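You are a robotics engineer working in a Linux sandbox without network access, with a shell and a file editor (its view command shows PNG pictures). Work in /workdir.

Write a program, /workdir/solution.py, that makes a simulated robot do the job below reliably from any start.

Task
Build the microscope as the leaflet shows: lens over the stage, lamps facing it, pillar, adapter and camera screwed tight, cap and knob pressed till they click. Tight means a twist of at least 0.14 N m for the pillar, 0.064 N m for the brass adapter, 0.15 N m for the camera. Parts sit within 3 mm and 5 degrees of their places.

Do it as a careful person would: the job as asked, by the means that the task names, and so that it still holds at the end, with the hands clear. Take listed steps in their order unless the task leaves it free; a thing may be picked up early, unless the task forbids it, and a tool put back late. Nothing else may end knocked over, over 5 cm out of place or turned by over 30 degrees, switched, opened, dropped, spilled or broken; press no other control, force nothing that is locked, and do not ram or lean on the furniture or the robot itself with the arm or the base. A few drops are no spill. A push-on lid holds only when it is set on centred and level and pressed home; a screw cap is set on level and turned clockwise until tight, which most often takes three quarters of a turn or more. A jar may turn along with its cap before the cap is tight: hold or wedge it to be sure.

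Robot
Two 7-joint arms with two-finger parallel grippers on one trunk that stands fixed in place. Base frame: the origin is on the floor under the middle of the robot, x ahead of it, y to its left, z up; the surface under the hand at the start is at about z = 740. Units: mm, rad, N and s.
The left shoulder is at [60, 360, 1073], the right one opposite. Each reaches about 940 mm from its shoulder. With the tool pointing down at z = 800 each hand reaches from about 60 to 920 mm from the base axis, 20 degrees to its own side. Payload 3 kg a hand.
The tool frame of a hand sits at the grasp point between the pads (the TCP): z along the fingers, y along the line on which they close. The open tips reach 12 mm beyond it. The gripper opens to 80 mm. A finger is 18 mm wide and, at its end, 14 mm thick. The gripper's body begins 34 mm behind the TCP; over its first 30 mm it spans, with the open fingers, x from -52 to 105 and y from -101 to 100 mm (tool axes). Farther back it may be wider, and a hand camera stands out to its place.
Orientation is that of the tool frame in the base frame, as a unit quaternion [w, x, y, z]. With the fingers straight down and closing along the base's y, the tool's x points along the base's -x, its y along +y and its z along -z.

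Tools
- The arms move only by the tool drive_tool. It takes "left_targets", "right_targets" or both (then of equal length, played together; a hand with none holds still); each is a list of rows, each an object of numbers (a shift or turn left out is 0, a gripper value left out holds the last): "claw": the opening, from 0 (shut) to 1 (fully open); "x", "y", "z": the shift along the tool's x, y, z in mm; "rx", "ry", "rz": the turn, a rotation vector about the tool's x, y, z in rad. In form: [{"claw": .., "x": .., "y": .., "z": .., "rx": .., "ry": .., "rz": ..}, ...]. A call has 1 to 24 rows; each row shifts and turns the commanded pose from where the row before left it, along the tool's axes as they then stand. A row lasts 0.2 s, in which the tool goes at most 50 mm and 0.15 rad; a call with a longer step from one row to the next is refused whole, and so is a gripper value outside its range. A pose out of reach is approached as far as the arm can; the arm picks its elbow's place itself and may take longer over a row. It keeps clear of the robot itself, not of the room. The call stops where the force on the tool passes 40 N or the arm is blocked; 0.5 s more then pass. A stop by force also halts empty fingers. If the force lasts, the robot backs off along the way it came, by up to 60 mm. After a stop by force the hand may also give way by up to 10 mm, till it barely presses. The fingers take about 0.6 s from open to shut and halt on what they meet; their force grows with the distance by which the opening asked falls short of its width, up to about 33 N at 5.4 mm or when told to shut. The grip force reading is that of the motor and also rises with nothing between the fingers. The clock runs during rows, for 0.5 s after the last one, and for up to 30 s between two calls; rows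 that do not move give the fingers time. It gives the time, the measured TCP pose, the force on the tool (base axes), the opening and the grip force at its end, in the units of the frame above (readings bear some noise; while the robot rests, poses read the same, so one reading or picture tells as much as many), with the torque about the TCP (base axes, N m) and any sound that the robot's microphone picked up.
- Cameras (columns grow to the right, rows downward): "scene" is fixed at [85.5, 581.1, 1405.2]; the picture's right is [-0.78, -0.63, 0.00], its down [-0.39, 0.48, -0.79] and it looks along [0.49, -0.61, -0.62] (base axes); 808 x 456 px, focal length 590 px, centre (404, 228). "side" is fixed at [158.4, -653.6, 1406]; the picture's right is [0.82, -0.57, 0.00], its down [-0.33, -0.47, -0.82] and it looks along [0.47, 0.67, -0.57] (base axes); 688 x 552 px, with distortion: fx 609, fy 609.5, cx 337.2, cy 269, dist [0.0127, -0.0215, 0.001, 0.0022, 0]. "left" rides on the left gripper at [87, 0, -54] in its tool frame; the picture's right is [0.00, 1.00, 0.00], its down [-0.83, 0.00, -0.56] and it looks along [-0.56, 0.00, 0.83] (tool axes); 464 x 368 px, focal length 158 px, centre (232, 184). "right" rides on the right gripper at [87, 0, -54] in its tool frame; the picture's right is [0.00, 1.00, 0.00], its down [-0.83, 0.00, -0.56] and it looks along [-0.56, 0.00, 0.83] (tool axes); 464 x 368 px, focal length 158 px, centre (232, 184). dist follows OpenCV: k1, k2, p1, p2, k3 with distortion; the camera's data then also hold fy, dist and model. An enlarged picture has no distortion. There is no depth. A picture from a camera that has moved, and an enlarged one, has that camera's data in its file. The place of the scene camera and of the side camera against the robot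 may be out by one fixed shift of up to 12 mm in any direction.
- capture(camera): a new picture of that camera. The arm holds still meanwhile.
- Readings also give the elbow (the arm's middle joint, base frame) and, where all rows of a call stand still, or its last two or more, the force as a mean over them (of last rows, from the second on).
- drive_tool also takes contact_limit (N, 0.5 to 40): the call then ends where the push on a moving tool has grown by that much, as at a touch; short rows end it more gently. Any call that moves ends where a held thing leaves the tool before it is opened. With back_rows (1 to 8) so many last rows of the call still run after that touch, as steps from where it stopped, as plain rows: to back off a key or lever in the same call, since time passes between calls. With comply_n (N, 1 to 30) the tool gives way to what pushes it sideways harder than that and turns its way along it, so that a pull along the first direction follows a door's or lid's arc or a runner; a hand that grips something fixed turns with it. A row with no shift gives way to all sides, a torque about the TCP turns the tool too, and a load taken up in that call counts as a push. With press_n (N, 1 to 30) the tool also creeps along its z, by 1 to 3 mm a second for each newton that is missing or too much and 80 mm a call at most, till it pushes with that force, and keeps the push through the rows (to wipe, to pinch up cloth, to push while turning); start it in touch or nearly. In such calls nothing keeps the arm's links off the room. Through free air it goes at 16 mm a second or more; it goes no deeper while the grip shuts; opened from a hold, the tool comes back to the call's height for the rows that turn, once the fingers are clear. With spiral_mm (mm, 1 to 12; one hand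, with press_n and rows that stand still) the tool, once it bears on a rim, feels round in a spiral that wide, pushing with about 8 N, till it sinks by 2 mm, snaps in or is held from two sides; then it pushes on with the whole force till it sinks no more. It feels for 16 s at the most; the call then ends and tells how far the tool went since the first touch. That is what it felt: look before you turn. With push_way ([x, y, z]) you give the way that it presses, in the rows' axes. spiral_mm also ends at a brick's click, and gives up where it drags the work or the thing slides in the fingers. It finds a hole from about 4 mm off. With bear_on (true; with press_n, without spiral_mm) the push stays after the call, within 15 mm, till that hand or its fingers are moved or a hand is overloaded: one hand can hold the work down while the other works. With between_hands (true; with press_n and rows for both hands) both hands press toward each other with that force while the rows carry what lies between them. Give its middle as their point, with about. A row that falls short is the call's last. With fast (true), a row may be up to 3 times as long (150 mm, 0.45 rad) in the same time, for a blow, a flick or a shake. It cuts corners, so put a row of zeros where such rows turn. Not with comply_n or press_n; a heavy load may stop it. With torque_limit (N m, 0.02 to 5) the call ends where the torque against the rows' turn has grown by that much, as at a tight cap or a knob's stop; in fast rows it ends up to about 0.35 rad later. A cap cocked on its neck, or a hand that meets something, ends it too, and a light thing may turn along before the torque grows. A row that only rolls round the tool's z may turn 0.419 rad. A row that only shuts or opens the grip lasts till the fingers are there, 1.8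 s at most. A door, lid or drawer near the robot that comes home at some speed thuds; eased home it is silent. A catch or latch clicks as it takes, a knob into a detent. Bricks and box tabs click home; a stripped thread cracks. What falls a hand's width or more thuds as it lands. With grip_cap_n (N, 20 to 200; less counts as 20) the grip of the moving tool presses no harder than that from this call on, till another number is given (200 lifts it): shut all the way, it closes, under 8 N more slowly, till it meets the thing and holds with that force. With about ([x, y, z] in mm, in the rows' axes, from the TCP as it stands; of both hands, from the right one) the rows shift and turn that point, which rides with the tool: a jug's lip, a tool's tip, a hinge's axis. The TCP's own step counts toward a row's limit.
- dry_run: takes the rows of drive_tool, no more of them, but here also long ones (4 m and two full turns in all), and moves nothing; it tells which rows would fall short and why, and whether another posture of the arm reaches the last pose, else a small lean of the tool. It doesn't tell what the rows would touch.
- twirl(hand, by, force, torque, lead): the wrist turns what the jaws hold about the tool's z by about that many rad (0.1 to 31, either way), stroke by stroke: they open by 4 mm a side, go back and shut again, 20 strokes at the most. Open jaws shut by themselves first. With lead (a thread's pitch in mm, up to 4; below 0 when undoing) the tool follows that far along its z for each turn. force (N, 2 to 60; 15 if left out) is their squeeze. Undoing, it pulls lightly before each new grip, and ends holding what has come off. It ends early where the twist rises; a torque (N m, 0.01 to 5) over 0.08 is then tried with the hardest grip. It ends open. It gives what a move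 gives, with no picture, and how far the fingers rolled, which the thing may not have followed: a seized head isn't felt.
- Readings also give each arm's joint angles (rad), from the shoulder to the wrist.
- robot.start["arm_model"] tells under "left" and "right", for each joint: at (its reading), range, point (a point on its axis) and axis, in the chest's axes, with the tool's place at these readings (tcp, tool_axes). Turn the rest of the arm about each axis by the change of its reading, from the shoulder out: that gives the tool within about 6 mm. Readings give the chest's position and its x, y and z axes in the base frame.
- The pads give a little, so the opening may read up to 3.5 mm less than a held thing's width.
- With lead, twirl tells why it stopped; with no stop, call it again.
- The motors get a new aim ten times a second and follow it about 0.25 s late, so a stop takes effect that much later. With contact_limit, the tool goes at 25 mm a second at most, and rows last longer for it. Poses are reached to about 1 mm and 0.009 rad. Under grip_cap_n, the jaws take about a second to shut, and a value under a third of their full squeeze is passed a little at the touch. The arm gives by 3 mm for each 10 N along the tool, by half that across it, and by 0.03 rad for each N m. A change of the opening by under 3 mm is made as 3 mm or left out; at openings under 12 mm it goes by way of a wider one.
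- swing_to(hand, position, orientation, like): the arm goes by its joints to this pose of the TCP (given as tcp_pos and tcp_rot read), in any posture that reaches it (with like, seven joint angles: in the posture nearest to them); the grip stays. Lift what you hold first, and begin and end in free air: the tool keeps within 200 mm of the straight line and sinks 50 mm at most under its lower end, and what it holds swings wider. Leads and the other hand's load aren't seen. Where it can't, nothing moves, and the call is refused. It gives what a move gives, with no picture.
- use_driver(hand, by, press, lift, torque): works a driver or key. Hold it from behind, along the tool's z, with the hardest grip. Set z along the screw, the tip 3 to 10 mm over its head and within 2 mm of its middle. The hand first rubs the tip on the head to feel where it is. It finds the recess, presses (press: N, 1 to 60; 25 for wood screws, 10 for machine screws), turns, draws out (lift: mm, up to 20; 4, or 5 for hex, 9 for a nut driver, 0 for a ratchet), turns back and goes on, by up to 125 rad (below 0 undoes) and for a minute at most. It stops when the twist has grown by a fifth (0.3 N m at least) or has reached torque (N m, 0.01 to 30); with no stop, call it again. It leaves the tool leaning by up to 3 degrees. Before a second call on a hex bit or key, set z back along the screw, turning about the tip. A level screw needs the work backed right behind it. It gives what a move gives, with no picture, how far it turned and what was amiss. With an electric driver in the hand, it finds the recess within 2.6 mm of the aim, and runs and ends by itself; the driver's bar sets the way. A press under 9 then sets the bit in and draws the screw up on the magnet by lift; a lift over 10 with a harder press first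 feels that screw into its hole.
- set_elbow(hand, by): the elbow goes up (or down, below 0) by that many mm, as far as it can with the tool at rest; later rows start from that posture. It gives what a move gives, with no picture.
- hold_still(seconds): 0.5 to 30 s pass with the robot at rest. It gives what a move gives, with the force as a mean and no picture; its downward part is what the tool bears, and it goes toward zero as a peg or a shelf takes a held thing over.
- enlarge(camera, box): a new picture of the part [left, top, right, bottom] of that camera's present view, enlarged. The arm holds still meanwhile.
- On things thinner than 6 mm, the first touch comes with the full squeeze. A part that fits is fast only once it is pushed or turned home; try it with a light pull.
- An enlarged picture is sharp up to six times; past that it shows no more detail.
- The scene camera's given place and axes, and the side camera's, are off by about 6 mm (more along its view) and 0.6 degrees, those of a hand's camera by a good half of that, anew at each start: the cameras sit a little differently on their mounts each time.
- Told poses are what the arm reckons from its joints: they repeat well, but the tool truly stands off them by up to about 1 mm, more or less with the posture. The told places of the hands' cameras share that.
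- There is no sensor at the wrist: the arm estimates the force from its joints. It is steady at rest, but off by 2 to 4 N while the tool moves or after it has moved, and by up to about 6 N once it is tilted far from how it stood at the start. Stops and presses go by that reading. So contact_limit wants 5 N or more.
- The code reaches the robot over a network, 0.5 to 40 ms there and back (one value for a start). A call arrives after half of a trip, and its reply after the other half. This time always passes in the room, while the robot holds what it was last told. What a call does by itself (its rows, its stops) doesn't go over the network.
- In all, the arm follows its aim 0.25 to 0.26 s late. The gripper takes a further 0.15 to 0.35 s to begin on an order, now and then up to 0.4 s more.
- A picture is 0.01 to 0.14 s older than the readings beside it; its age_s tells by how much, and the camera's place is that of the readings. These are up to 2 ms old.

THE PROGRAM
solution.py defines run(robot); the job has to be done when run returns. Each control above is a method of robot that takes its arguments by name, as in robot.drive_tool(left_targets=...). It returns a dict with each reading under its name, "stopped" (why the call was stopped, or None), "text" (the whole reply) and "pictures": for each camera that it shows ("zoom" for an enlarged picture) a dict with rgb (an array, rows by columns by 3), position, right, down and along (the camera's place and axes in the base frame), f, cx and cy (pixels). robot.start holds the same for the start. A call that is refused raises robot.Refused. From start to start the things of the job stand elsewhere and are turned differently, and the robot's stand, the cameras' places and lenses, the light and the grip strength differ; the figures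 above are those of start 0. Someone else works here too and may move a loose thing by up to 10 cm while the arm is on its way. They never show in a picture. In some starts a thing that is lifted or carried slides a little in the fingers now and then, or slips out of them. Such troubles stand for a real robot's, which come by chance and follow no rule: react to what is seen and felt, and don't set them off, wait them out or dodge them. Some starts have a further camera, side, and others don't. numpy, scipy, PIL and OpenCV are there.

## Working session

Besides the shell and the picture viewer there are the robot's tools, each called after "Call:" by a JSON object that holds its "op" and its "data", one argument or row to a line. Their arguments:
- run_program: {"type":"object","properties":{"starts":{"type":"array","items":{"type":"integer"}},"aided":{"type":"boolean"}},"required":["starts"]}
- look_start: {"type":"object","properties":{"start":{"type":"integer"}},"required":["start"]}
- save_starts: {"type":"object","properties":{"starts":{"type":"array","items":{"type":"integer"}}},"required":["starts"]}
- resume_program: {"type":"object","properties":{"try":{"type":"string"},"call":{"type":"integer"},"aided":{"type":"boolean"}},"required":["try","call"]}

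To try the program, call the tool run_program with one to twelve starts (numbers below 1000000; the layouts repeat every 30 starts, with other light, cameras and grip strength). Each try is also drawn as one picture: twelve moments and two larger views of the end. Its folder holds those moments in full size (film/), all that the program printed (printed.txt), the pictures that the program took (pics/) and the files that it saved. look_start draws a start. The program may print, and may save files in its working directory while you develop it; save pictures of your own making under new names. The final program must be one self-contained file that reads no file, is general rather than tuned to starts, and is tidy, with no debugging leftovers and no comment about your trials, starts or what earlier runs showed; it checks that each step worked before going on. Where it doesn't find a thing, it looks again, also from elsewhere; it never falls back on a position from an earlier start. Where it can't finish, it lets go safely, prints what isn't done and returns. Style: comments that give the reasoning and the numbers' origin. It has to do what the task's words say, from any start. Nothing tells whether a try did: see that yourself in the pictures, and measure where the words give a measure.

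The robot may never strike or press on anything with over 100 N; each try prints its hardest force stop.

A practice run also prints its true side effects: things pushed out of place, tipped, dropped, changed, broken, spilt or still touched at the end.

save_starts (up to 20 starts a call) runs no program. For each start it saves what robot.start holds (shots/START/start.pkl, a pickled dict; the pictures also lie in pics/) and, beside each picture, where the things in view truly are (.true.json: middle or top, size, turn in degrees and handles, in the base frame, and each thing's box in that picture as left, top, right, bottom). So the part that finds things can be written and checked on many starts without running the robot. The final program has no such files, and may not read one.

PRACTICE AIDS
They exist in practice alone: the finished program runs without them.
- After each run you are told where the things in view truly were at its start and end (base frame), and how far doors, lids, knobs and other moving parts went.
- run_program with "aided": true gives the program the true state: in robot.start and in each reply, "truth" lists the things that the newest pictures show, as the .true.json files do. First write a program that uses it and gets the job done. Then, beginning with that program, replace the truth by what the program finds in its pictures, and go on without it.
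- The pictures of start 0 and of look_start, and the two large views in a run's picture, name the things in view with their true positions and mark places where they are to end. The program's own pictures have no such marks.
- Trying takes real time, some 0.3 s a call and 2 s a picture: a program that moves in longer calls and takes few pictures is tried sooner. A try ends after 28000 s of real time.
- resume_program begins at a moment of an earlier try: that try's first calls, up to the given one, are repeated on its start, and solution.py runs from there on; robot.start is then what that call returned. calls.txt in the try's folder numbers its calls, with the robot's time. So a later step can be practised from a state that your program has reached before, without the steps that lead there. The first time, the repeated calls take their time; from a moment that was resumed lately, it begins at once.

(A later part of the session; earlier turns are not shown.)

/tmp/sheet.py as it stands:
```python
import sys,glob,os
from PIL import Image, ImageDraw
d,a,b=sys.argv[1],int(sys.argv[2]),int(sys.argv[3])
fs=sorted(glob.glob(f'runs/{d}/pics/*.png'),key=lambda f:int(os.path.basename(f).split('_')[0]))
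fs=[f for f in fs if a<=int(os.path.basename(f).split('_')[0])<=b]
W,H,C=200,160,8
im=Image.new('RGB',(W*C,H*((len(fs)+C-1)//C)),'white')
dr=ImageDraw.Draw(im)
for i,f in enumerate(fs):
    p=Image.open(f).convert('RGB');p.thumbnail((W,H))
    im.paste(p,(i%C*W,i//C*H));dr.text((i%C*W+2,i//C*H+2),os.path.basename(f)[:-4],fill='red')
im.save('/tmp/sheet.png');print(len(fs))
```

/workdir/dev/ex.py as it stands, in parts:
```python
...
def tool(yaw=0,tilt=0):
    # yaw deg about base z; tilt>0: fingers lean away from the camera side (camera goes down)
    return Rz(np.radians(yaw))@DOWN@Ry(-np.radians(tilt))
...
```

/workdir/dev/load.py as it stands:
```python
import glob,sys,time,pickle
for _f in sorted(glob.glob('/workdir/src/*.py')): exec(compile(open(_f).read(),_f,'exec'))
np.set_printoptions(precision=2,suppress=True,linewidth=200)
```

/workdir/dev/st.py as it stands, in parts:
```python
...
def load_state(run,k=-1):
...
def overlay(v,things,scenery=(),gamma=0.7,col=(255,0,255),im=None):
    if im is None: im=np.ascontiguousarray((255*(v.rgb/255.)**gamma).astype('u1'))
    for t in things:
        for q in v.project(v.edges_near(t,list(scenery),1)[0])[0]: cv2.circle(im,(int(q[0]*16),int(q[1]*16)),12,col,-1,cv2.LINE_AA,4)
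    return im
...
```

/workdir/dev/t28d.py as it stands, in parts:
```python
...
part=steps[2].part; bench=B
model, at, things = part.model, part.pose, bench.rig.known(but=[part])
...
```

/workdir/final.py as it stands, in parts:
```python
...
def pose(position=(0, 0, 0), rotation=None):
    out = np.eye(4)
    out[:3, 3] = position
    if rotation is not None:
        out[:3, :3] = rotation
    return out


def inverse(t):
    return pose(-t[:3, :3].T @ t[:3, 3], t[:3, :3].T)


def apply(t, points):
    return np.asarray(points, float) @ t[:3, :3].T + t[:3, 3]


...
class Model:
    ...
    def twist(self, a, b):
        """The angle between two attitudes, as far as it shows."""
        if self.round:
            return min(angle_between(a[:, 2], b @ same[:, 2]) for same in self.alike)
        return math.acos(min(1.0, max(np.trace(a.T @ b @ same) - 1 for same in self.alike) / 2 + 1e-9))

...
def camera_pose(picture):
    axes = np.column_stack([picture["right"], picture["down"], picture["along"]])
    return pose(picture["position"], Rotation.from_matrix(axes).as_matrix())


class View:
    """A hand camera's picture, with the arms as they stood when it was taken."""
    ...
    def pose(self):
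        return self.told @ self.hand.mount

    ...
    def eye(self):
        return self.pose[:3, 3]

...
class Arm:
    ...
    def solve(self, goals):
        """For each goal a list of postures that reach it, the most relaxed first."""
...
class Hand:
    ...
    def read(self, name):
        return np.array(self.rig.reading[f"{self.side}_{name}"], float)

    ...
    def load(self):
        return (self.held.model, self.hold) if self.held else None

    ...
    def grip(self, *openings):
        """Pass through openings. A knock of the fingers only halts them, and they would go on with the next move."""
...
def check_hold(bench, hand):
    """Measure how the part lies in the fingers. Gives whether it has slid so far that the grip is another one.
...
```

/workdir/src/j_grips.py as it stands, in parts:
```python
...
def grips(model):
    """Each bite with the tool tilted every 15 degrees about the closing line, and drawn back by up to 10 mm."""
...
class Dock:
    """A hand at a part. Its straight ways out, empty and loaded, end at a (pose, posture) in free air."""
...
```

View /tmp/sheet.png

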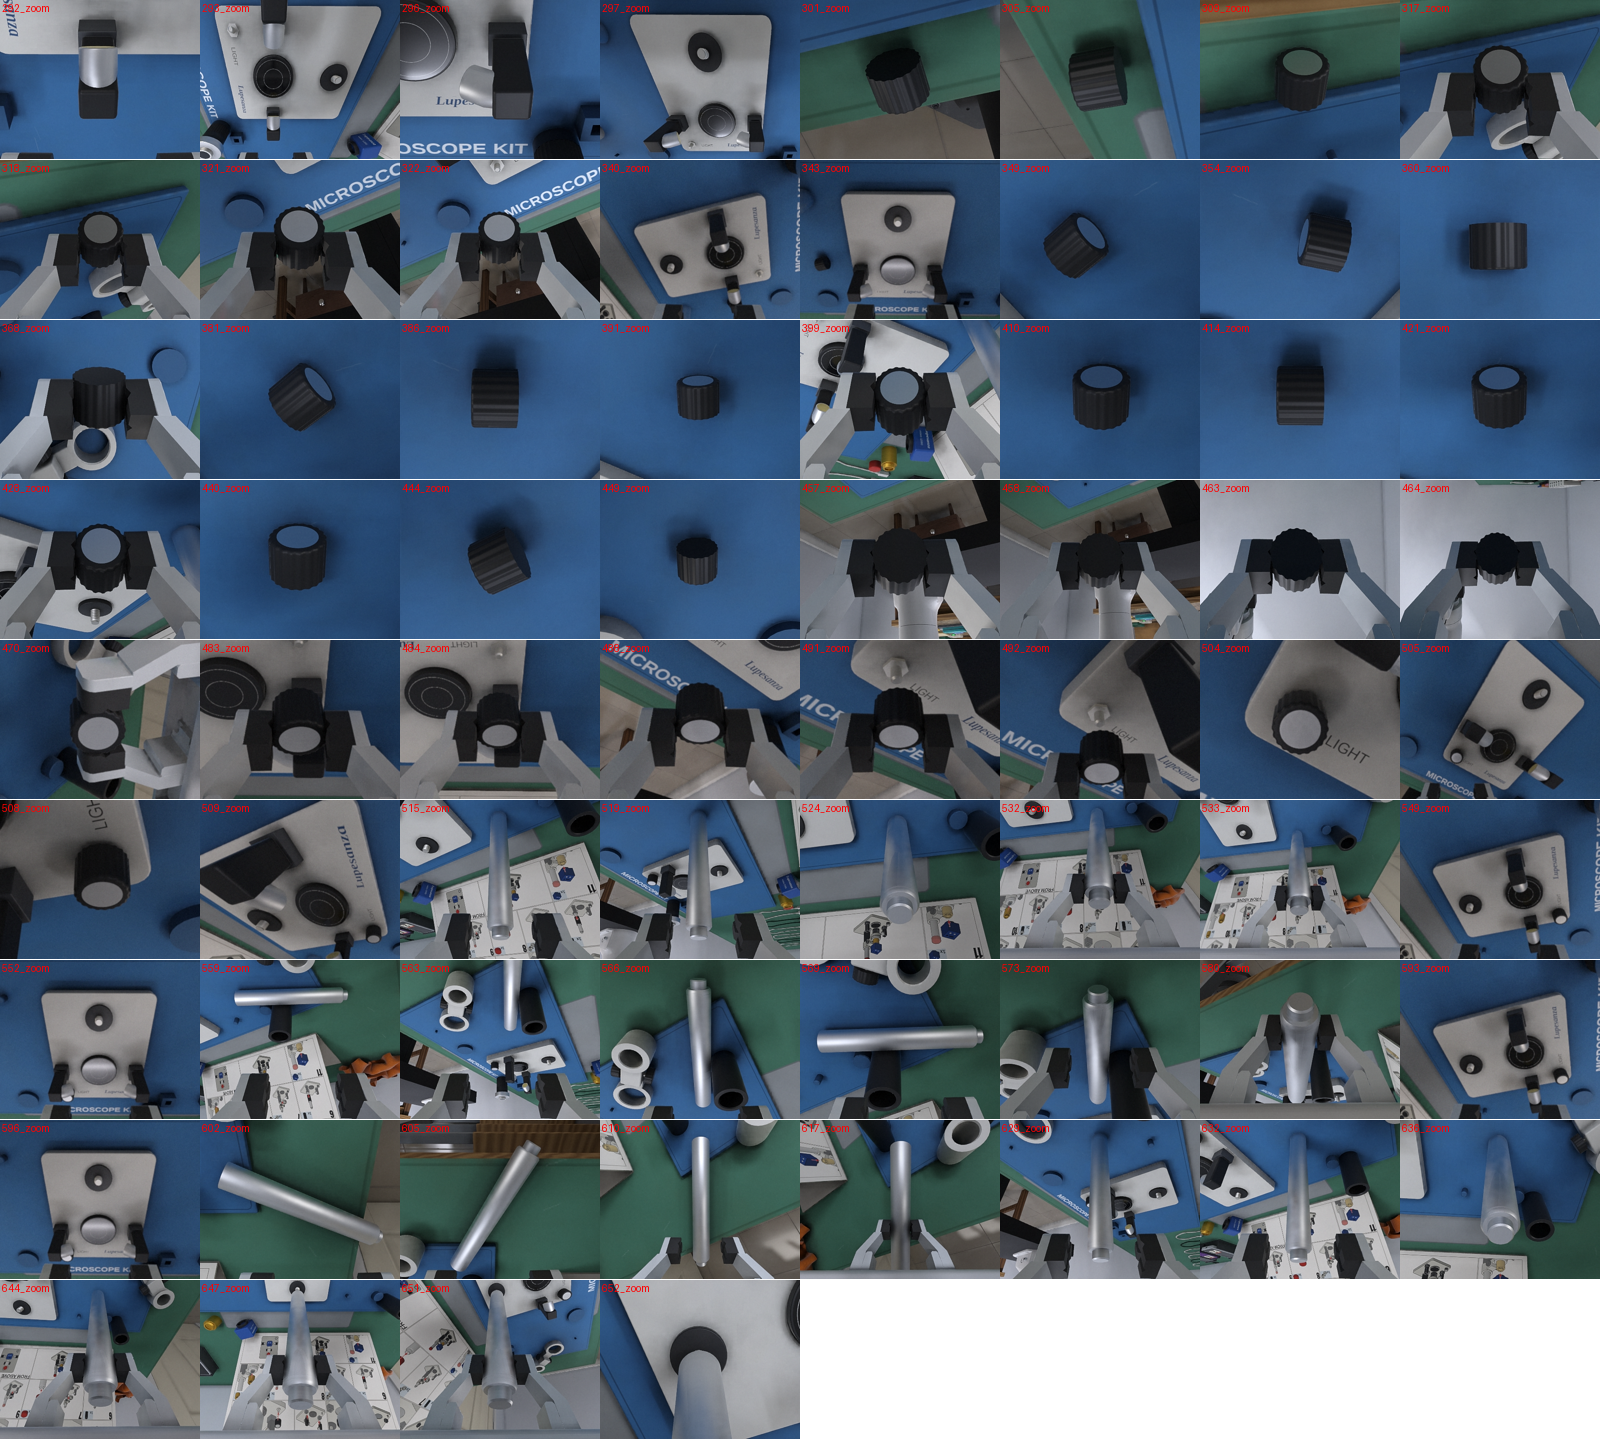

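```bash
cd /workdir; cat dev/st.py; cat dev/wrap.py; cat src/g_look.py; ls runs/059_start329 | head -30
```

```text
"""offline: rebuild a bench from a saved state.  rig,B,steps=load_state('030_start32',k)"""
import sys; sys.path.insert(0,'/workdir/dev'); exec(open('/workdir/dev/load.py').read())
from rec import *
from mont import mont
import collections
def desc(k): t=k.at@k.grip.tool; return '%s tilt%d z%.0f lean%.0f yaw%.0f o%.0f c%.1f'%(k.hand.side[0],k.grip.tilt,k.grip.tool[2,3],np.degrees(angle_between(t[:3,2],-Z)),np.degrees(heading(t[:3,1]))-90,k.opening-k.grip.width,k.cost)
def load_state(run,k=-1):
    d=glob.glob('/workdir/runs/'+run)[0]; fs=sorted(glob.glob(d+'/state_*.pkl')); f=fs[k] if abs(k)<50 else [x for x in fs if int(x[-8:-4])<=k][-1]; st=pickle.load(open(f,'rb'))
    with open(d+'/calls.pkl','rb') as h: rig=Rig(Fake(pickle.load(h)[2]))
    B=Bench(rig)
    for t,(n,p,m,a,fx) in zip(B.fixed[:4]+B.parts,st['things']):
        t.pose,t.margin,t.astray=p,m,a
        if fx and t not in B.fixed: B.fixed.append(t)
    for h,(m,c,l,w) in zip(rig.hands,st['hands']): h.mount,h.cast=m,c
    steps=leaflet_steps(B)
    for s,i in zip(steps,st['order']): s.part=B.parts[i]
    return rig,B,steps
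def views(run,rig,lo,hi):
    C=[c for c in calls(glob.glob('/workdir/runs/'+run)[0])[1:] if 'refused' not in c[2]]; out=[]
    for n,(name,a,r) in enumerate(C[:hi],1):
        rig.reading.update(r)
        if n>=lo and name in('enlarge','capture'):
            v=View(list(pics(r)['pictures'].values())[0],rig.hands[a['camera']=='right']); v.n=n; out.append(v)
    return out
def overlay(v,things,scenery=(),gamma=0.7,col=(255,0,255),im=None):
    if im is None: im=np.ascontiguousarray((255*(v.rgb/255.)**gamma).astype('u1'))
    for t in things:
        for q in v.project(v.edges_near(t,list(scenery),1)[0])[0]: cv2.circle(im,(int(q[0]*16),int(q[1]*16)),12,col,-1,cv2.LINE_AA,4)
    return im
def why(hand,part,at,grip,lift=True):
    tool=at@grip.tool; things=hand.rig.known(but=[part]); o=min(80,grip.width+8)
    for tag,w in(('room',o),('shut',grip.width)):
        r={t.name:hand.room([tool],[t],w)[0] for t in things}; n=min(r,key=r.get)
        if r[n]<LEAST_ROOM: return '%s %s %.1f'%(tag,n.replace(' ','_'),r[n])
    qs=hand.arm.solve([tool])[0]
    if not qs: return 'ik'
    r={t.name:hand.arm_room(qs[:1],[t])[0] for t in things}; n=min(r,key=r.get)
    if r[n]<0: return 'arm %s %.0f'%(n,r[n])
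    wp=things+[Thing('',part.model,at)]
    if not(hand.way_out(tool,qs[0],-tool[:3,2],wp,o) or hand.way_out(tool,qs[0],Z,wp,o)): return 'empty'
    if not hand.way_out(tool,qs[0],Z,things,grip.width,(part.model,inverse(grip.tool))): return 'loaded'
    return 'ok'
def whys(hand,part,sel=lambda g:True):
    return dict(collections.Counter(' '.join(why(hand,part,t,g).split()[:2]) for t in twins(part.model,part.pose) for g in grips(part.model) if sel(g) and (t@g.tool)[2,2]<-math.cos(STEEPEST)))
"""development wrapper: logs and records a run of the program in src"""
import sys; sys.path.insert(0,'/workdir/dev')
exec(open('/workdir/dev/load.py').read())
from rec import Rec
import traceback
_run=run; G=globals(); S={}
def desc(k): t=k.at@k.grip.tool; return '%s tilt%d z%.0f lean%.0f yaw%.0f o%.0f c%.1f'%(k.hand.side[0],k.grip.tilt,k.grip.tool[2,3],np.degrees(angle_between(t[:3,2],-Z)),np.degrees(heading(t[:3,1]))-90,k.opening-k.grip.width,k.cost)
def show(a):
    if isinstance(a,Dock): return desc(a)
    if isinstance(a,Step): a=a.part
    if isinstance(a,Thing): return a.name+(' None' if a.pose is None else ' %s t%.0f'%(a.middle.round(1),np.degrees(angle_between(a.pose[:3,2],Z))))
    if isinstance(a,Hand): return a.side[0]
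    if isinstance(a,(bool,int,float,np.bool_,np.floating)): return '%.2f'%a
    return ''
def traced(name,after=False):
    f=G[name]
    def g(*a,**k):
        if not after: S['R'].log(name,*filter(None,map(show,a)))
        r=f(*a,**k)
        if after: S['R'].log(name,*filter(None,map(show,a)),'->',show(r))
        return r
    G[name]=g
for n in 'take put_down hand_over insert screw regrip search_bench search_around lay_aside centre_lens drag make_room survey'.split():
    if n in G: traced(n)
for n in 'locate lower'.split(): traced(n,True)
def delta(a,b,m):
    return '%s %s'%((apply(b,m.middle)-apply(a,m.middle)).round(1),np.degrees(turn_vector(b[:3,:3]@a[:3,:3].T)).round(1))
def moved(name,pick):
    f=G[name]
    def g(*a,**k):
        t=pick(a); p=t.pose; r=f(*a,**k); S['R'].log('   ~',name,t.name,delta(p,t.pose,t.model),'%.2f'%S.get('share',0)); return r
    G[name]=g
_fit=fit_edges
def fit_edges(*a,**k):
    r=_fit(*a,**k); S['share']=r[0]; return r
_ms=measure_swing
def measure_swing(B,h):
    _ms(B,h); S['R'].log('   ~ swing %.1f mm'%(swing_of(B)*90))
_bf=Bench.best_fit
def best_fit(*a,**k):
    S['share']=r=_bf(*a,**k); return r
Bench.best_fit=best_fit
_push=push
def push(hand,axis,force):
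    _push(hand,axis,force); S['R'].log('   push',hand.read('mean force').round(),hand.pose[:3,3].round(1))
moved('glance',lambda a:a[2]); moved('sight_rider',lambda a:a[2]); moved('check_hold',lambda a:a[1].held)
_refit=Bench.refit
def refit(B,t,v,**k):
    p=t.pose; _refit(B,t,v,**k); S['R'].log('   ~ refit',t.name,delta(p,t.pose,t.model),'%.2f'%S.get('share',0))
Bench.refit=refit
_order=Hand._order
def order(s,control,aim,**k):
    try: return _order(s,control,aim,**k)
    finally:
        st=s.rig.reading.get('stopped'); heard=re.search(r'heard:[^\n|]*',s.rig.reading.get('text',''))
        if st or heard or 'press_n' in k: S['R'].log('   !',s.side[0],s.pose[:3,3].round(1),'F',s.read('wrist_force').round(),'w%.1f'%s.width,(st or '')[:70],heard.group(0) if heard else '')
Hand._order=order
def true_rel(tag,hand=None):
    R=S['R']
    if not R.start.get('truth'): return
    y={}
    for cam in ['scene']+([hand.side] if hand else ['left','right']):
        t=R.capture(camera=cam)['truth']; t=t['things'] if isinstance(t,dict) else t
        y.update({x['name']:x.get('yaw') for x in t})
    w=lambda a,b:'%.0f'%((y.get(a,np.nan)-y.get(b,np.nan)+180)%360-180)
    R.log('TRUE',tag,'pil',w('pillar','microscope foot'),'ada',w('brass adapter','zoom lens'),'cam',w('camera','brass adapter'),'foot',y.get('microscope foot'))
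_screw=screw
def screw(B,h,step):
    true_rel('before '+step.part.name,h); _screw(B,h,step); true_rel('after  '+step.part.name,h)
_again=tighten_again
def tighten_again(B,step):
    S['R'].log('===== again'); true_rel('before again'); _again(B,step); true_rel('after  again')
_build=build_in
def build_in(bench,step,attempt):
    S['bench']=bench
    pickle.dump(state(bench),open('state_%04d.pkl'%S['R'].n,'wb')); S['R'].log('=====',step.part.name,'cpu%.0f'%(time.process_time()-S['R'].cpu)); _build(bench,step,attempt)
def state(B):
    return dict(things=[(t.name,t.pose,t.margin,t.astray,t in B.fixed) for t in B.fixed[:4]+B.parts],hands=[(h.mount,h.cast,h.lens,{k:v for k,v in h.wide.items()}) for h in B.rig.hands],arm=B.rig.reading['arm_model'],order=[B.parts.index(s.part) for s in S['steps']],fast=[(s.fast,s.turned) for s in S['steps']])
def restore(B,st):
    for t,(n,p,m,a,f) in zip(B.fixed[:4]+B.parts,st['things']):
        t.pose,t.margin,t.astray=p,m,a
        if f and t not in B.fixed: B.fixed.append(t)
    for h,(m,c,l,w) in zip(B.rig.hands,st['hands']): h.mount,h.cast,h.lens,h.wide=m,c,l,w
_steps=leaflet_steps
def leaflet_steps(B):
    S['steps']=_steps(B); return list(S['steps'])
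def run(robot):
    R=S['R']=Rec(robot); G['print']=R.log
    try: _run(R)
    except Exception: R.log(traceback.format_exc())
    true_rel('end')
    R.log('end cpu%.0f'%(time.process_time()-R.cpu))

def resume(robot,folder,n,upto=None):
    """go on from a saved state"""
    import types
    st=pickle.load(open('/workdir/runs/%s/state_%04d.pkl'%(folder,n),'rb'))
    with open('/workdir/runs/%s/calls.pkl'%folder,'rb') as h: first=pickle.load(h)[2]
    start={**first,**robot.start}; start['arm_model']=first['arm_model']
    from rec import pics
    start['pictures']=pics(first)['pictures']
    class P:
        Refused=robot.Refused
        def __getattr__(s,k): return getattr(robot,k)
    p=P(); p.start=start
    R=S['R']=Rec(p); G['print']=R.log
    try:
        B=Bench(Rig(R)); restore(B,st); steps=leaflet_steps(B)
        for s,i in zip(steps,st['order']): s.part=B.parts[i]; s.fast=s.part in B.fixed
        for s,(f,t) in zip(steps,st.get('fast',[])): s.fast,s.turned=f,t
        for s in [s for s in steps[:upto] if s.part not in B.fixed]:
            if not persist(B,steps,functools.partial(build_in,B,s)): break
        if not upto:
            persist(B,steps,lambda _:tighten_again(B,steps[4].part),tries=3)
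            for s in steps:
                if s.part.model in (LAMP,CAMERA): persist(B,steps,functools.partial(build_in,B,s))
        persist(B,steps,lambda _:[h.park() for h in B.rig.hands])
    except Exception: R.log(traceback.format_exc())
    true_rel('end'); R.log('end')

# ----------------------------------------------------------------------------
# Looking. Only the hand cameras are used: they get close, and what is measured
# with a hand's own camera shares that arm's errors, which then cancel.
# ----------------------------------------------------------------------------

LOOK_DISTANCES = (165, 210, 270, 340, 420)
SHARPEST_ZOOM = 6


def snap(hand, points, border):
    """A picture from where the hand stands, enlarged to the points and a border (mm) around them."""
    wide = hand.wide
    local = apply(inverse(hand.pose @ hand.lens @ hand.mount), points)
    depth = np.maximum(local[:, 2:], 20.0)
    pixels, pad = wide["f"] * local[:, :2] / depth + [wide["cx"], wide["cy"]], wide["f"] * border / depth
    size = np.array(wide["rgb"].shape[1::-1], float)
    low, high = np.clip((pixels - pad).min(0), 0, size), np.clip((pixels + pad).max(0), 0, size)
    span = size * max(((high - low) / size).max(), 1 / SHARPEST_ZOOM)
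    corner = np.clip((low + high - span) / 2, 0, size - span)
    reply = hand.rig.call("enlarge", camera=hand.side, box=[round(v) for v in np.r_[corner, corner + span]])
    return View(reply["pictures"]["zoom"], hand)


def aimed(hand, target, yaw, tilt, distance):
    """The tool pose from which the camera looks straight at the target."""
    axes = tool_axes(yaw, tilt)
    return pose(target - axes @ apply(hand.lens, Z * distance), axes)


def take_stand(hand, tools, costs, subject=None):
    """Go to the cheapest of the poses that is in free air and in reach, counting what it hides of the subject.
    Gives whether there was one."""
    things = hand.obstacles()
    order = np.argsort(costs)
    best = (math.inf, None, None)
    for batch in np.array_split(order, math.ceil(len(order) / 12)):
        if costs[batch[0]] > best[0]:
            break
        batch = batch[hand.room(tools[batch], things, load=hand.load) >= FREE_AIR + 3]
        for i, postures in zip(batch, hand.arm.solve(tools[batch])):
            for posture in postures[:1]:
                cost = costs[i] + hand.arm.strain(posture) + 0.15 * np.abs(posture - hand.posture).max()
                if subject:
                    cost += 4 * hidden_share(subject, apply(tools[i], EYE), things)
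                if cost < best[0] and hand.arm_room([posture], things)[0] > 15:
                    best = (cost, tools[i], posture)
    if best[1] is None:
        return False
    hand.travel(*best[1:])
    hand.rig.rest()
    return True


def hidden_share(subject, eye, things):
    points, normals, areas, _ = subject.model.samples
    points, normals = apply(subject.pose, points), normals @ subject.pose[:3, :3].T
    weights = areas * np.maximum((normals * unit(eye - points)).sum(1), 0)
    return weights @ hidden(points, eye, [thing for thing in things if thing is not subject]) / weights.sum()


def look_from(hand, target, yaw, tilt, distance):
    """Stand for a look at a point, as near as can be to the given direction and distance."""
    options = np.array(list(itertools.product((0, -0.2, 0.2, -0.4, 0.4, -0.7, 0.7), (0, -0.15, 0.15, -0.3),
                                              (0, 30, 60, 100, 150))))
    tools = np.array([aimed(hand, target, *(option + [yaw, tilt, distance])) for option in options])
    return take_stand(hand, tools, np.abs(options) @ [4, 8, 0.015])


def close_up(hand, thing, earlier=(), border=18.0):
    """A near picture of a thing, from another side than the earlier views."""
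    middle = thing.middle
    options = np.array(list(itertools.product(np.arange(-180, 180, 15) * DEG, (0, 0.3, -0.25), LOOK_DISTANCES)))
    options = options[options[:, 2] > 1.9 * thing.model.radius]
    tools = np.array([aimed(hand, middle, *option) for option in options])
    costs = options[:, 2] / 120 + 0.8 * np.abs(options[:, 1] - 0.1)
    for view in earlier:
        costs += 2.5 * np.maximum(np.cos(options[:, 0] - heading(middle - view.pose[:3, 3])), 0)
    if not take_stand(hand, tools, costs, thing):
        raise Trouble(f"the {hand.side} hand has no place to look at the {thing.name} from")
    return snap(hand, apply(thing.pose, thing.model.shell), border)
calls.pkl
calls.txt
film
film.png
log.txt
pics
printed.txt
solution.py
state_0095.pkl
state_0135.pkl
state_0199.pkl
state_0241.pkl
state_0326.pkl
state_0550.pkl
state_0595.pkl
state_0647.pkl
state_0697.pkl
state_0776.pkl
```

```bash
cd /workdir; python3 /tmp/sheet.py 062_start348 380 1050
```

```text
103
```

View /tmp/sheet.png

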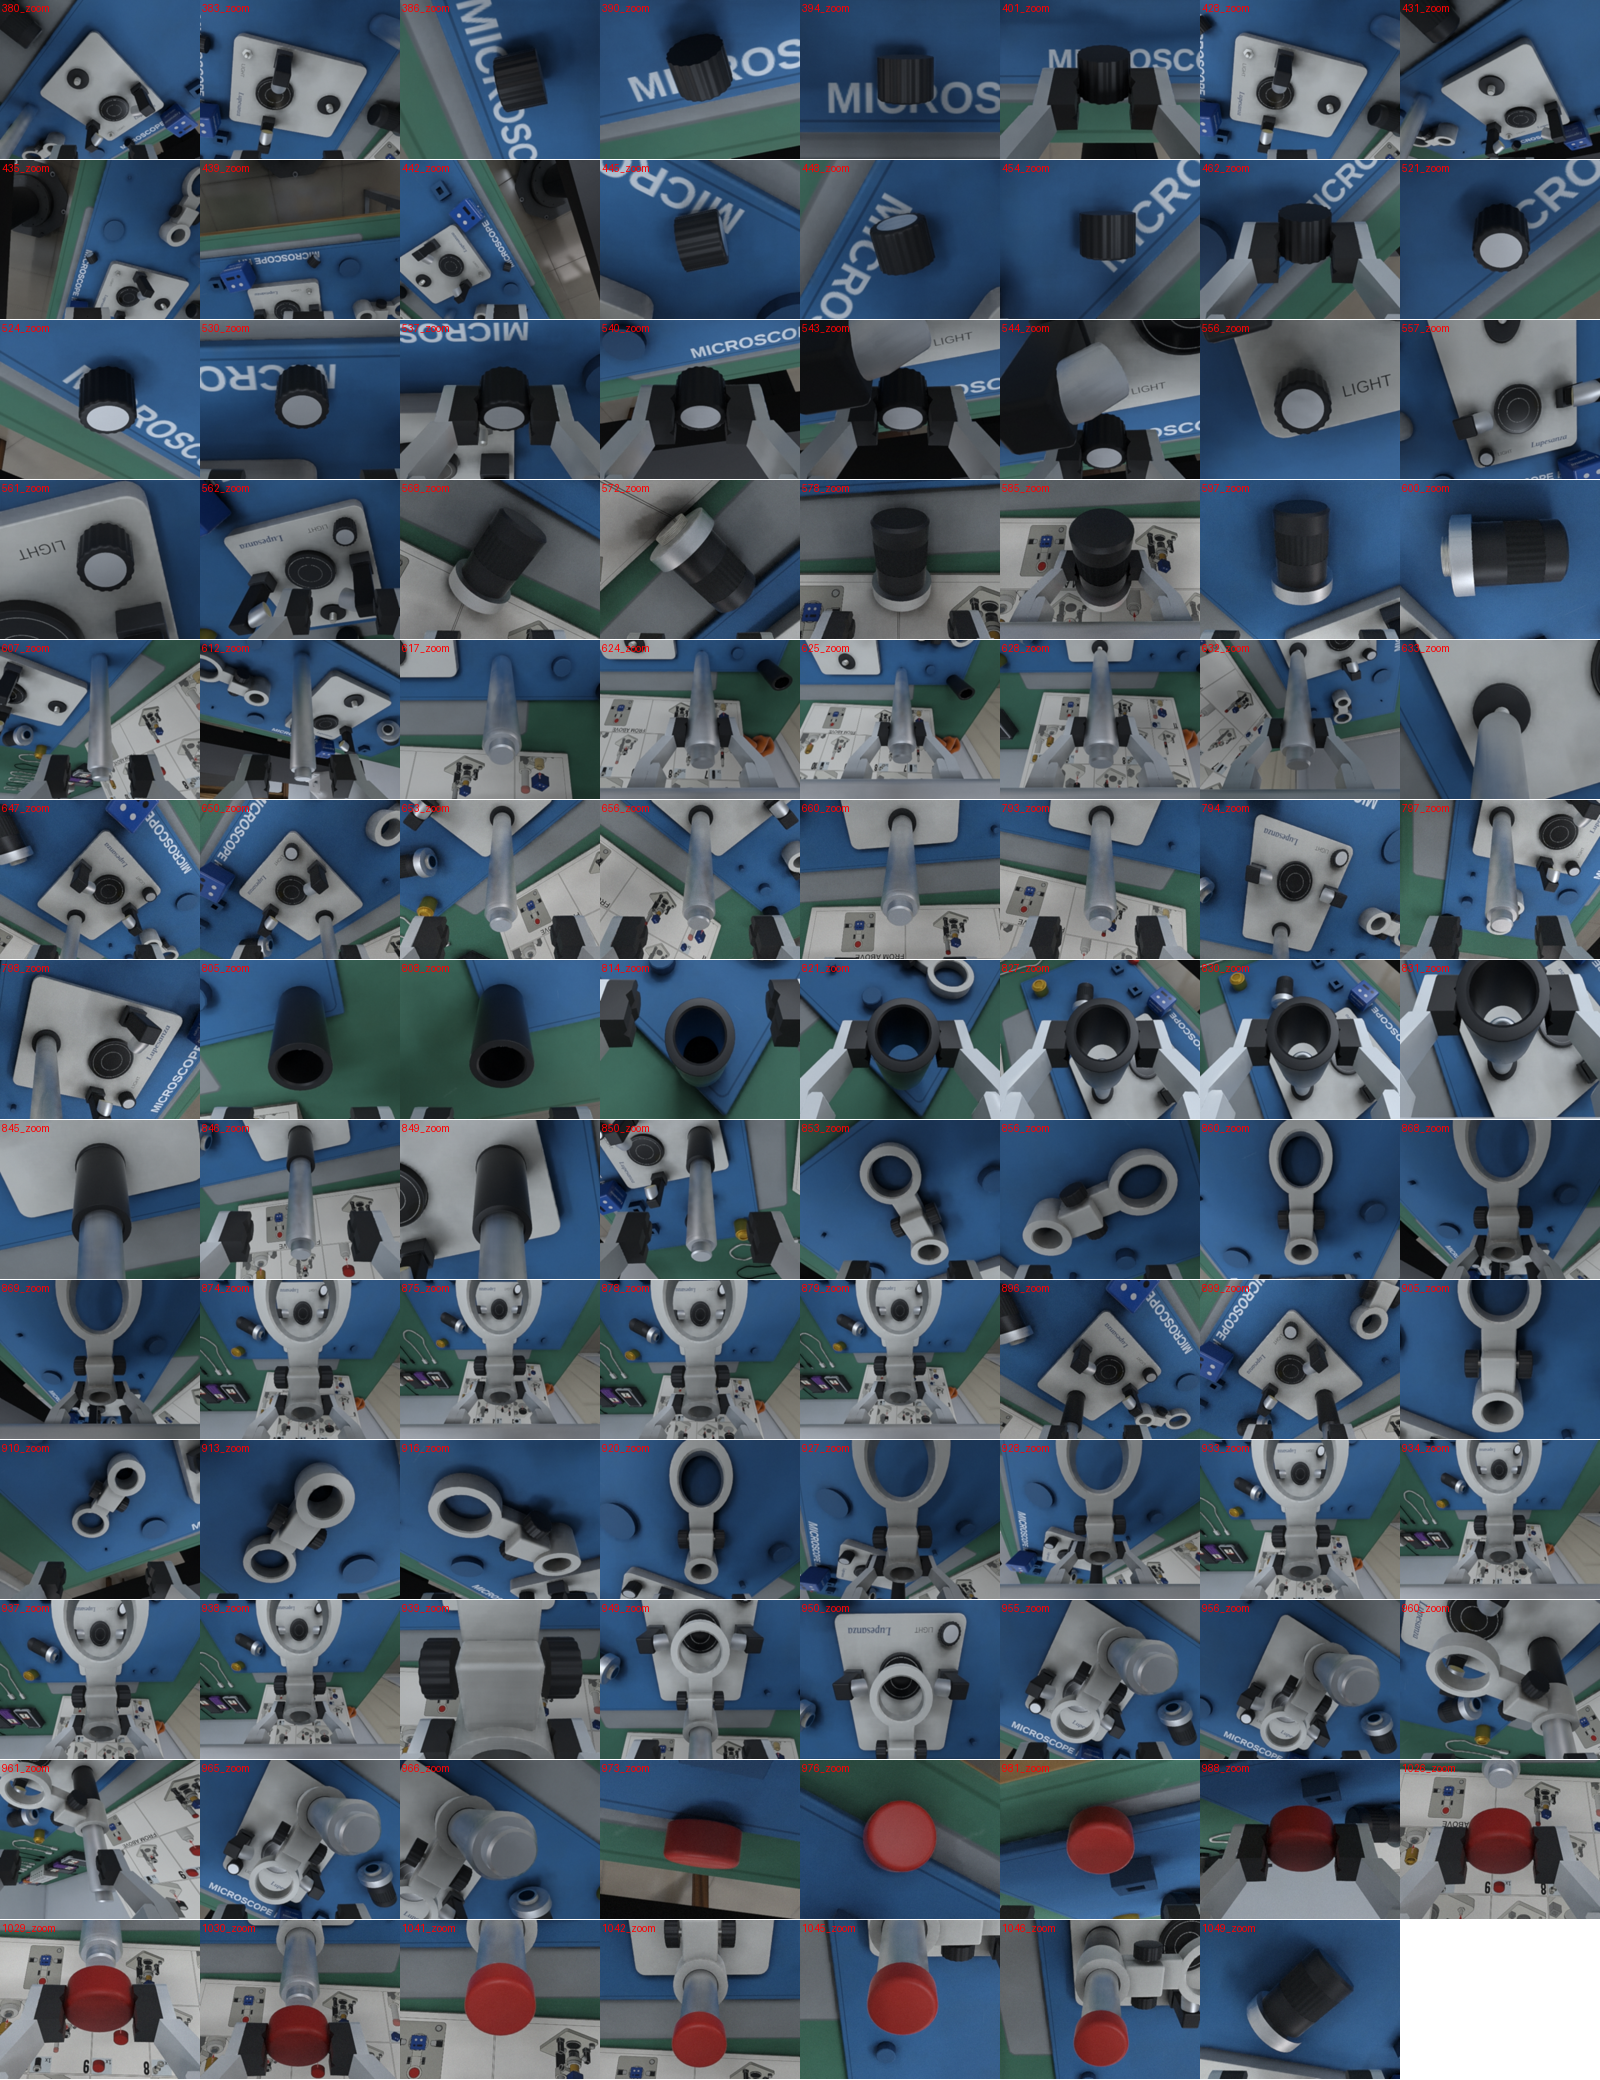

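```bash
cd /workdir; cat > dev/slid.py <<'E'
exec(open('/workdir/dev/st.py').read())
import json,re
from PIL import Image
def picture(run,n):
    f='/workdir/runs/%s/pics/%03d_zoom'%(run,n); p=json.load(open(f+'.json')); p['rgb']=np.array(Image.open(f+'.png').convert('RGB')); return p
def set_hand(rig,h,p,width):
    t=camera_pose(p)@inverse(h.lens)
    rig.reading[h.side+'_tcp_pos']=t[:3,3].tolist(); rig.reading[h.side+'_tcp_rot']=np.roll(Rotation.from_matrix(t[:3,:3]).as_quat(),1).tolist(); rig.reading[h.side+'_width']=width
    qs=h.arm.solve([t])[0]
    if qs: rig.reading[h.side+'_joint angles']=list(qs[0])
def case(run,ns,width,side=0,k=4,grip=None,seed=0):
    rig,B,steps=load_state('059_start329',326); part=steps[k].part; h=rig.hands[side]; rig.random=np.random.default_rng(seed)
    for t in B.parts+B.fixed: t.pose=None
    h.mount=np.eye(4)
    set_hand(rig,h,picture(run,ns[0]),width)
    g=grip or min((g for g in grips(part.model) if g.builds),key=lambda g:g.cost)
    h.held,h.hold=part,inverse(g.tool); part.pose=h.pose@h.hold; part.astray=False
    h.dock=Dock(h,part.pose,g,39,None,None,None,0)
    it=iter(ns); vs=[]
    def snap_(hand,points,border):
        vs.append(View(picture(run,next(it)),hand)); return vs[-1]
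    globals()['snap']=snap_; rig.rest=lambda *a:None
    e=h.hold
    try: r=check_hold(B,h)
    except Trouble as t: r=t
    d=inverse(e)@h.hold
    print(run,ns,'slid',r,'shift at grip',(apply(h.hold,g.tool[:3,3])).round(1),'twist %.1f'%np.degrees(part.model.twist(e[:3,:3],h.hold[:3,:3])),'builds',h.dock.grip.builds,'views',len(vs))
    return overlay(vs[-1],[part])
if __name__=='__main__':
    ims=[]
    for run,ns,w in (('062_start367',(439,440),15),('062_start354',(532,533),22),('062_start348',(624,625),22),('062_start367',(518,518),22)):
        for seed in range(3): im=case(run,ns,w,seed=seed)
        ims.append(im)
    Image.fromarray(np.vstack([np.hstack(ims[:2]),np.hstack(ims[2:])])).resize((1392,1104),Image.LANCZOS).save('/tmp/four.png')
E
python3 dev/slid.py
```

```text
062_start367 (439, 440) slid True shift at grip [ 6.1 -2.3  1.8] twist 48.6 builds False views 2
062_start367 (439, 440) slid True shift at grip [10.2 -2.2 -2. ] twist 48.3 builds False views 2
062_start367 (439, 440) slid True shift at grip [ 9.7 -1.3 -1.7] twist 48.2 builds False views 2
062_start354 (532, 533) slid True shift at grip [6.1 3.3 2.9] twist 0.7 builds True views 2
062_start354 (532, 533) slid True shift at grip [6.1 3.3 2.9] twist 0.7 builds True views 2
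062_start354 (532, 533) slid True shift at grip [5.9 3.3 3. ] twist 0.6 builds True views 2
062_start348 (624, 625) slid True shift at grip [ 3.8  0.8 -2.6] twist 0.5 builds True views 2
062_start348 (624, 625) slid True shift at grip [ 3.6  0.8 -2.7] twist 0.4 builds True views 2
062_start348 (624, 625) slid True shift at grip [ 3.5  0.8 -2.5] twist 0.4 builds True views 2
062_start367 (518, 518) slid False shift at grip [-0.2 -0.9 -0.3] twist 0.1 builds True views 1
062_start367 (518, 518) slid False shift at grip [-0.2 -0.9 -0.3] twist 0.1 builds True views 1
062_start367 (518, 518) slid False shift at grip [-0.2 -0.9 -0.3] twist 0.1 builds True views 1
```

View /tmp/four.png

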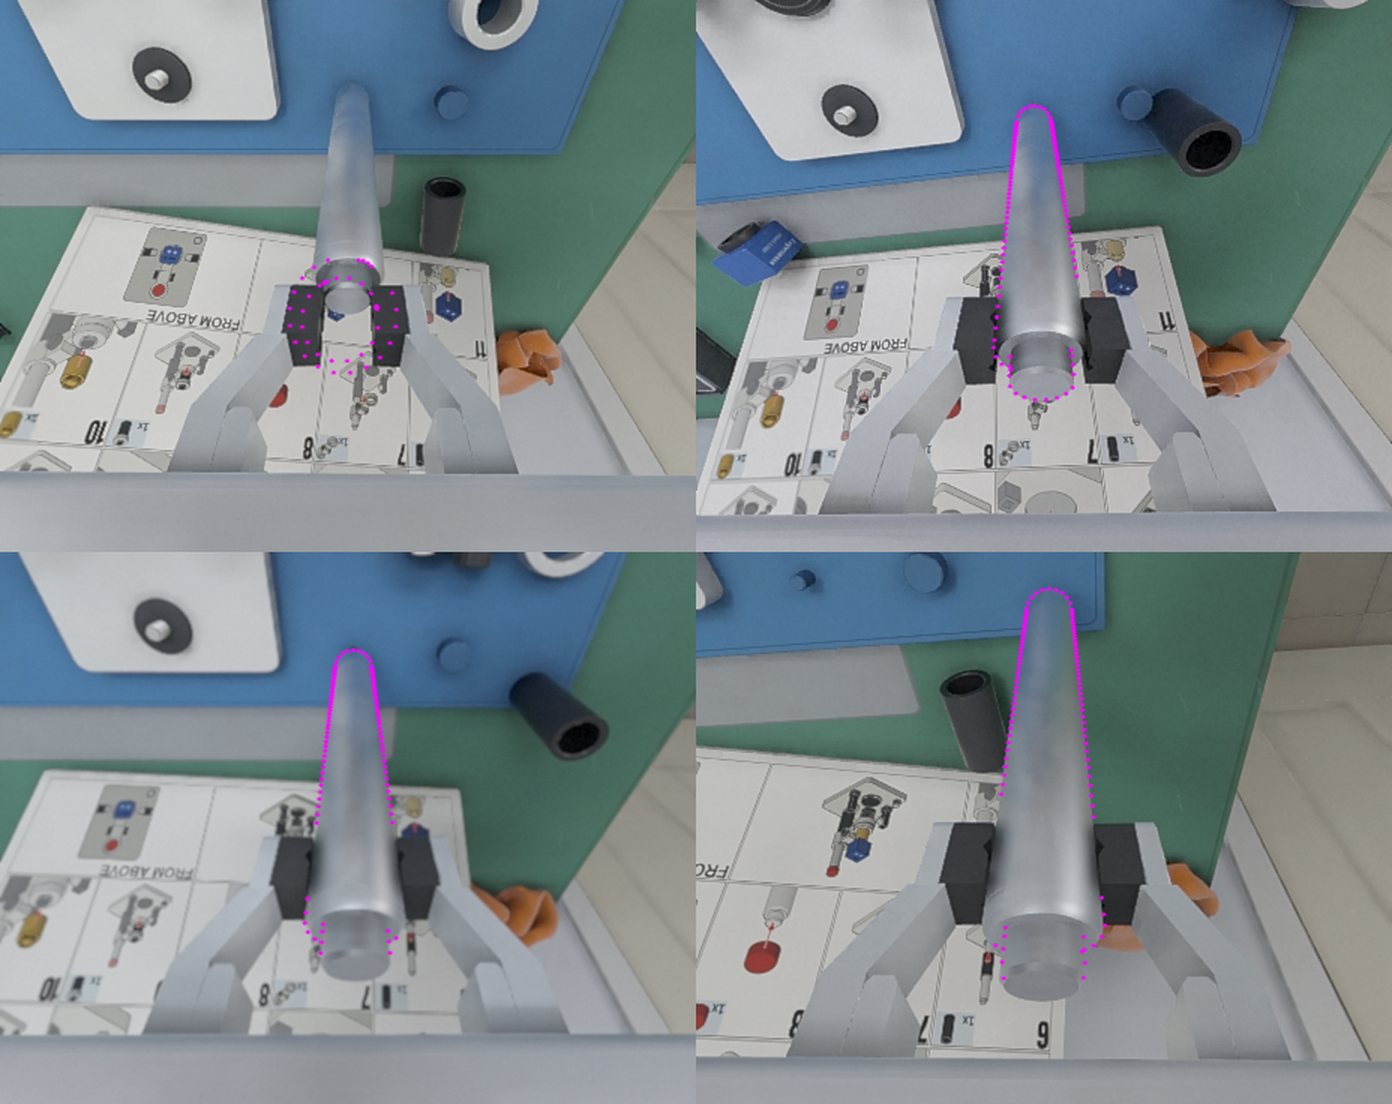

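```bash
cd /workdir; grep -n "def alike_poses" -A14 src/b_solids.py; grep -n "def twist" -A10 src/b_solids.py; grep -n "PILLAR_PEG" src/*.py; grep -n "WORK_BOARD" -B1 -A8 src/c_parts.py | head -60; cat dev/ed.py
```

```text
200:    def alike_poses(self, a, b, shift=2.0, angle=0.1):
201-        return (np.linalg.norm(apply(a, self.middle) - apply(b, self.middle)) < shift
202-                and self.twist(a[:3, :3], b[:3, :3]) < angle)
203-
204-    def changed(self, at, change):
205-        """The pose after three shifts and three turns about the middle, in the base's axes."""
206-        middle = apply(at, self.middle)
207-        return pose(middle + change[:3], turn(change[3:6])) @ shifted(at, -middle)
208-
209-    @functools.cached_property
210-    def samples(self):
211-        """Some 200 patches of the outer surface: points, normals, areas and colours."""
212-        step = math.sqrt(sum(len(p) * a for s in self.solids for p, _, a, _ in s.surface(self.radius)) / 220)
213-        patches = [(apply(s.frame, p), n @ s.frame[:3, :3].T, np.full(len(p), a), np.full(len(p), c))
214-                   for s in self.solids for p, n, a, c in s.surface(step)]
194:    def twist(self, a, b):
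195-        """The angle between two attitudes, as far as it shows."""
196-        if self.round:
197-            return min(angle_between(a[:, 2], b @ same[:, 2]) for same in self.alike)
198-        return math.acos(min(1.0, max(np.trace(a.T @ b @ same) - 1 for same in self.alike) / 2 + 1e-9))
199-
200-    def alike_poses(self, a, b, shift=2.0, angle=0.1):
201-        return (np.linalg.norm(apply(a, self.middle) - apply(b, self.middle)) < shift
202-                and self.twist(a[:3, :3], b[:3, :3]) < angle)
203-
204-    def changed(self, at, change):
src/c_parts.py:13:PILLAR_PEG = (113.0, 130.0, BOARD_TOP)  # where the board has a peg to stand the pillar on
src/h_bench.py:151:                guesses.append(self.board.pose @ pose(PILLAR_PEG))
23-# The work board with the disc's pedestal, its lettering, the sleeve's peg, the knob's pin and two lamp holders.
24:WORK_BOARD = Model(
25-    [Box((-137, 163), (-310, 310), (TABLE_TOP, BOARD_TOP), BOARD),
26-     Cylinder(40, BOARD_TOP, BOARD_TOP + 8, BOARD, frame=pose((-87, 140, 0))),
27-     Box((-129, -110), (-88, 88), (TABLE_TOP, BOARD_TOP + 0.05), MIXED),
28-     Cylinder(25, BOARD_TOP, BOARD_TOP + 11, BOARD, frame=pose((113, 215, 0))),
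29-     Cylinder(7, BOARD_TOP, BOARD_TOP + 10, BOARD, frame=pose((-100, 240, 0)))]
30-    + [Box((-98, -76), (y - 11, y + 11), (BOARD_TOP, BOARD_TOP + 15), BOARD) for y in (-135, -215)])
31-# The table with the grey underlay and, to the right, the leads, plugs and phones that have nothing to do with the job.
32-TABLE = Model(
--
41-# What the searches for the foot and the leaflet match: each with the ground around it.
42:FOOT_ON_BOARD = Model(FOOT.solids + WORK_BOARD.solids[:1])
43-LEAFLET_ON_MAT = Model([Box((0, 1), (-210, 210), (0, 45), LIGHT, frame=LEAN), Box((-22, 0), (-210, 210), (-1, 0), MAT),
44-                        Box((-22, 20), (-250, -215), (-1, 0), MAT), Box((-22, 20), (215, 250), (-1, 0), MAT)])
45-
46-DISC = Model([Cylinder(58, 0, 11, BLACK, fillet=0.8)], [((0, 0, 11), 50), ((0, 0, 11), 28)], round_=True)
47-KNOB = Model([Cylinder(21.7, 0, 16.8, BLACK, fillet=0.8), Cylinder(16, 16.6, 17, LIGHT)],
48-             [((0, 0, 0), 6.5)], round_=True)
49-PILLAR = Model([Cylinder(25, 0, 170, LIGHT, fillet=1.0), Cylinder(16, 169, 178, LIGHT, fillet=1.0)],
50-               [((0, 0, 0), 12.3)], round_=True)
def sub(f,a,b):
    f='/workdir/src/'+f; import glob; f=glob.glob(f+'*')[0]; s=open(f).read(); assert s.count(a)==1,(f,s.count(a),a); open(f,'w').write(s.replace(a,b))
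def cut(f,a,b,new):
    "replace from a up to (not including) b; b None = end"
    import glob; f=glob.glob('/workdir/src/'+f+'*')[0]; s=open(f).read(); assert s.count(a)==1,(f,s.count(a),a); i=s.index(a); j=len(s) if b is None else s.index(b,i+1); open(f,'w').write(s[:i]+new+s[j:])
```

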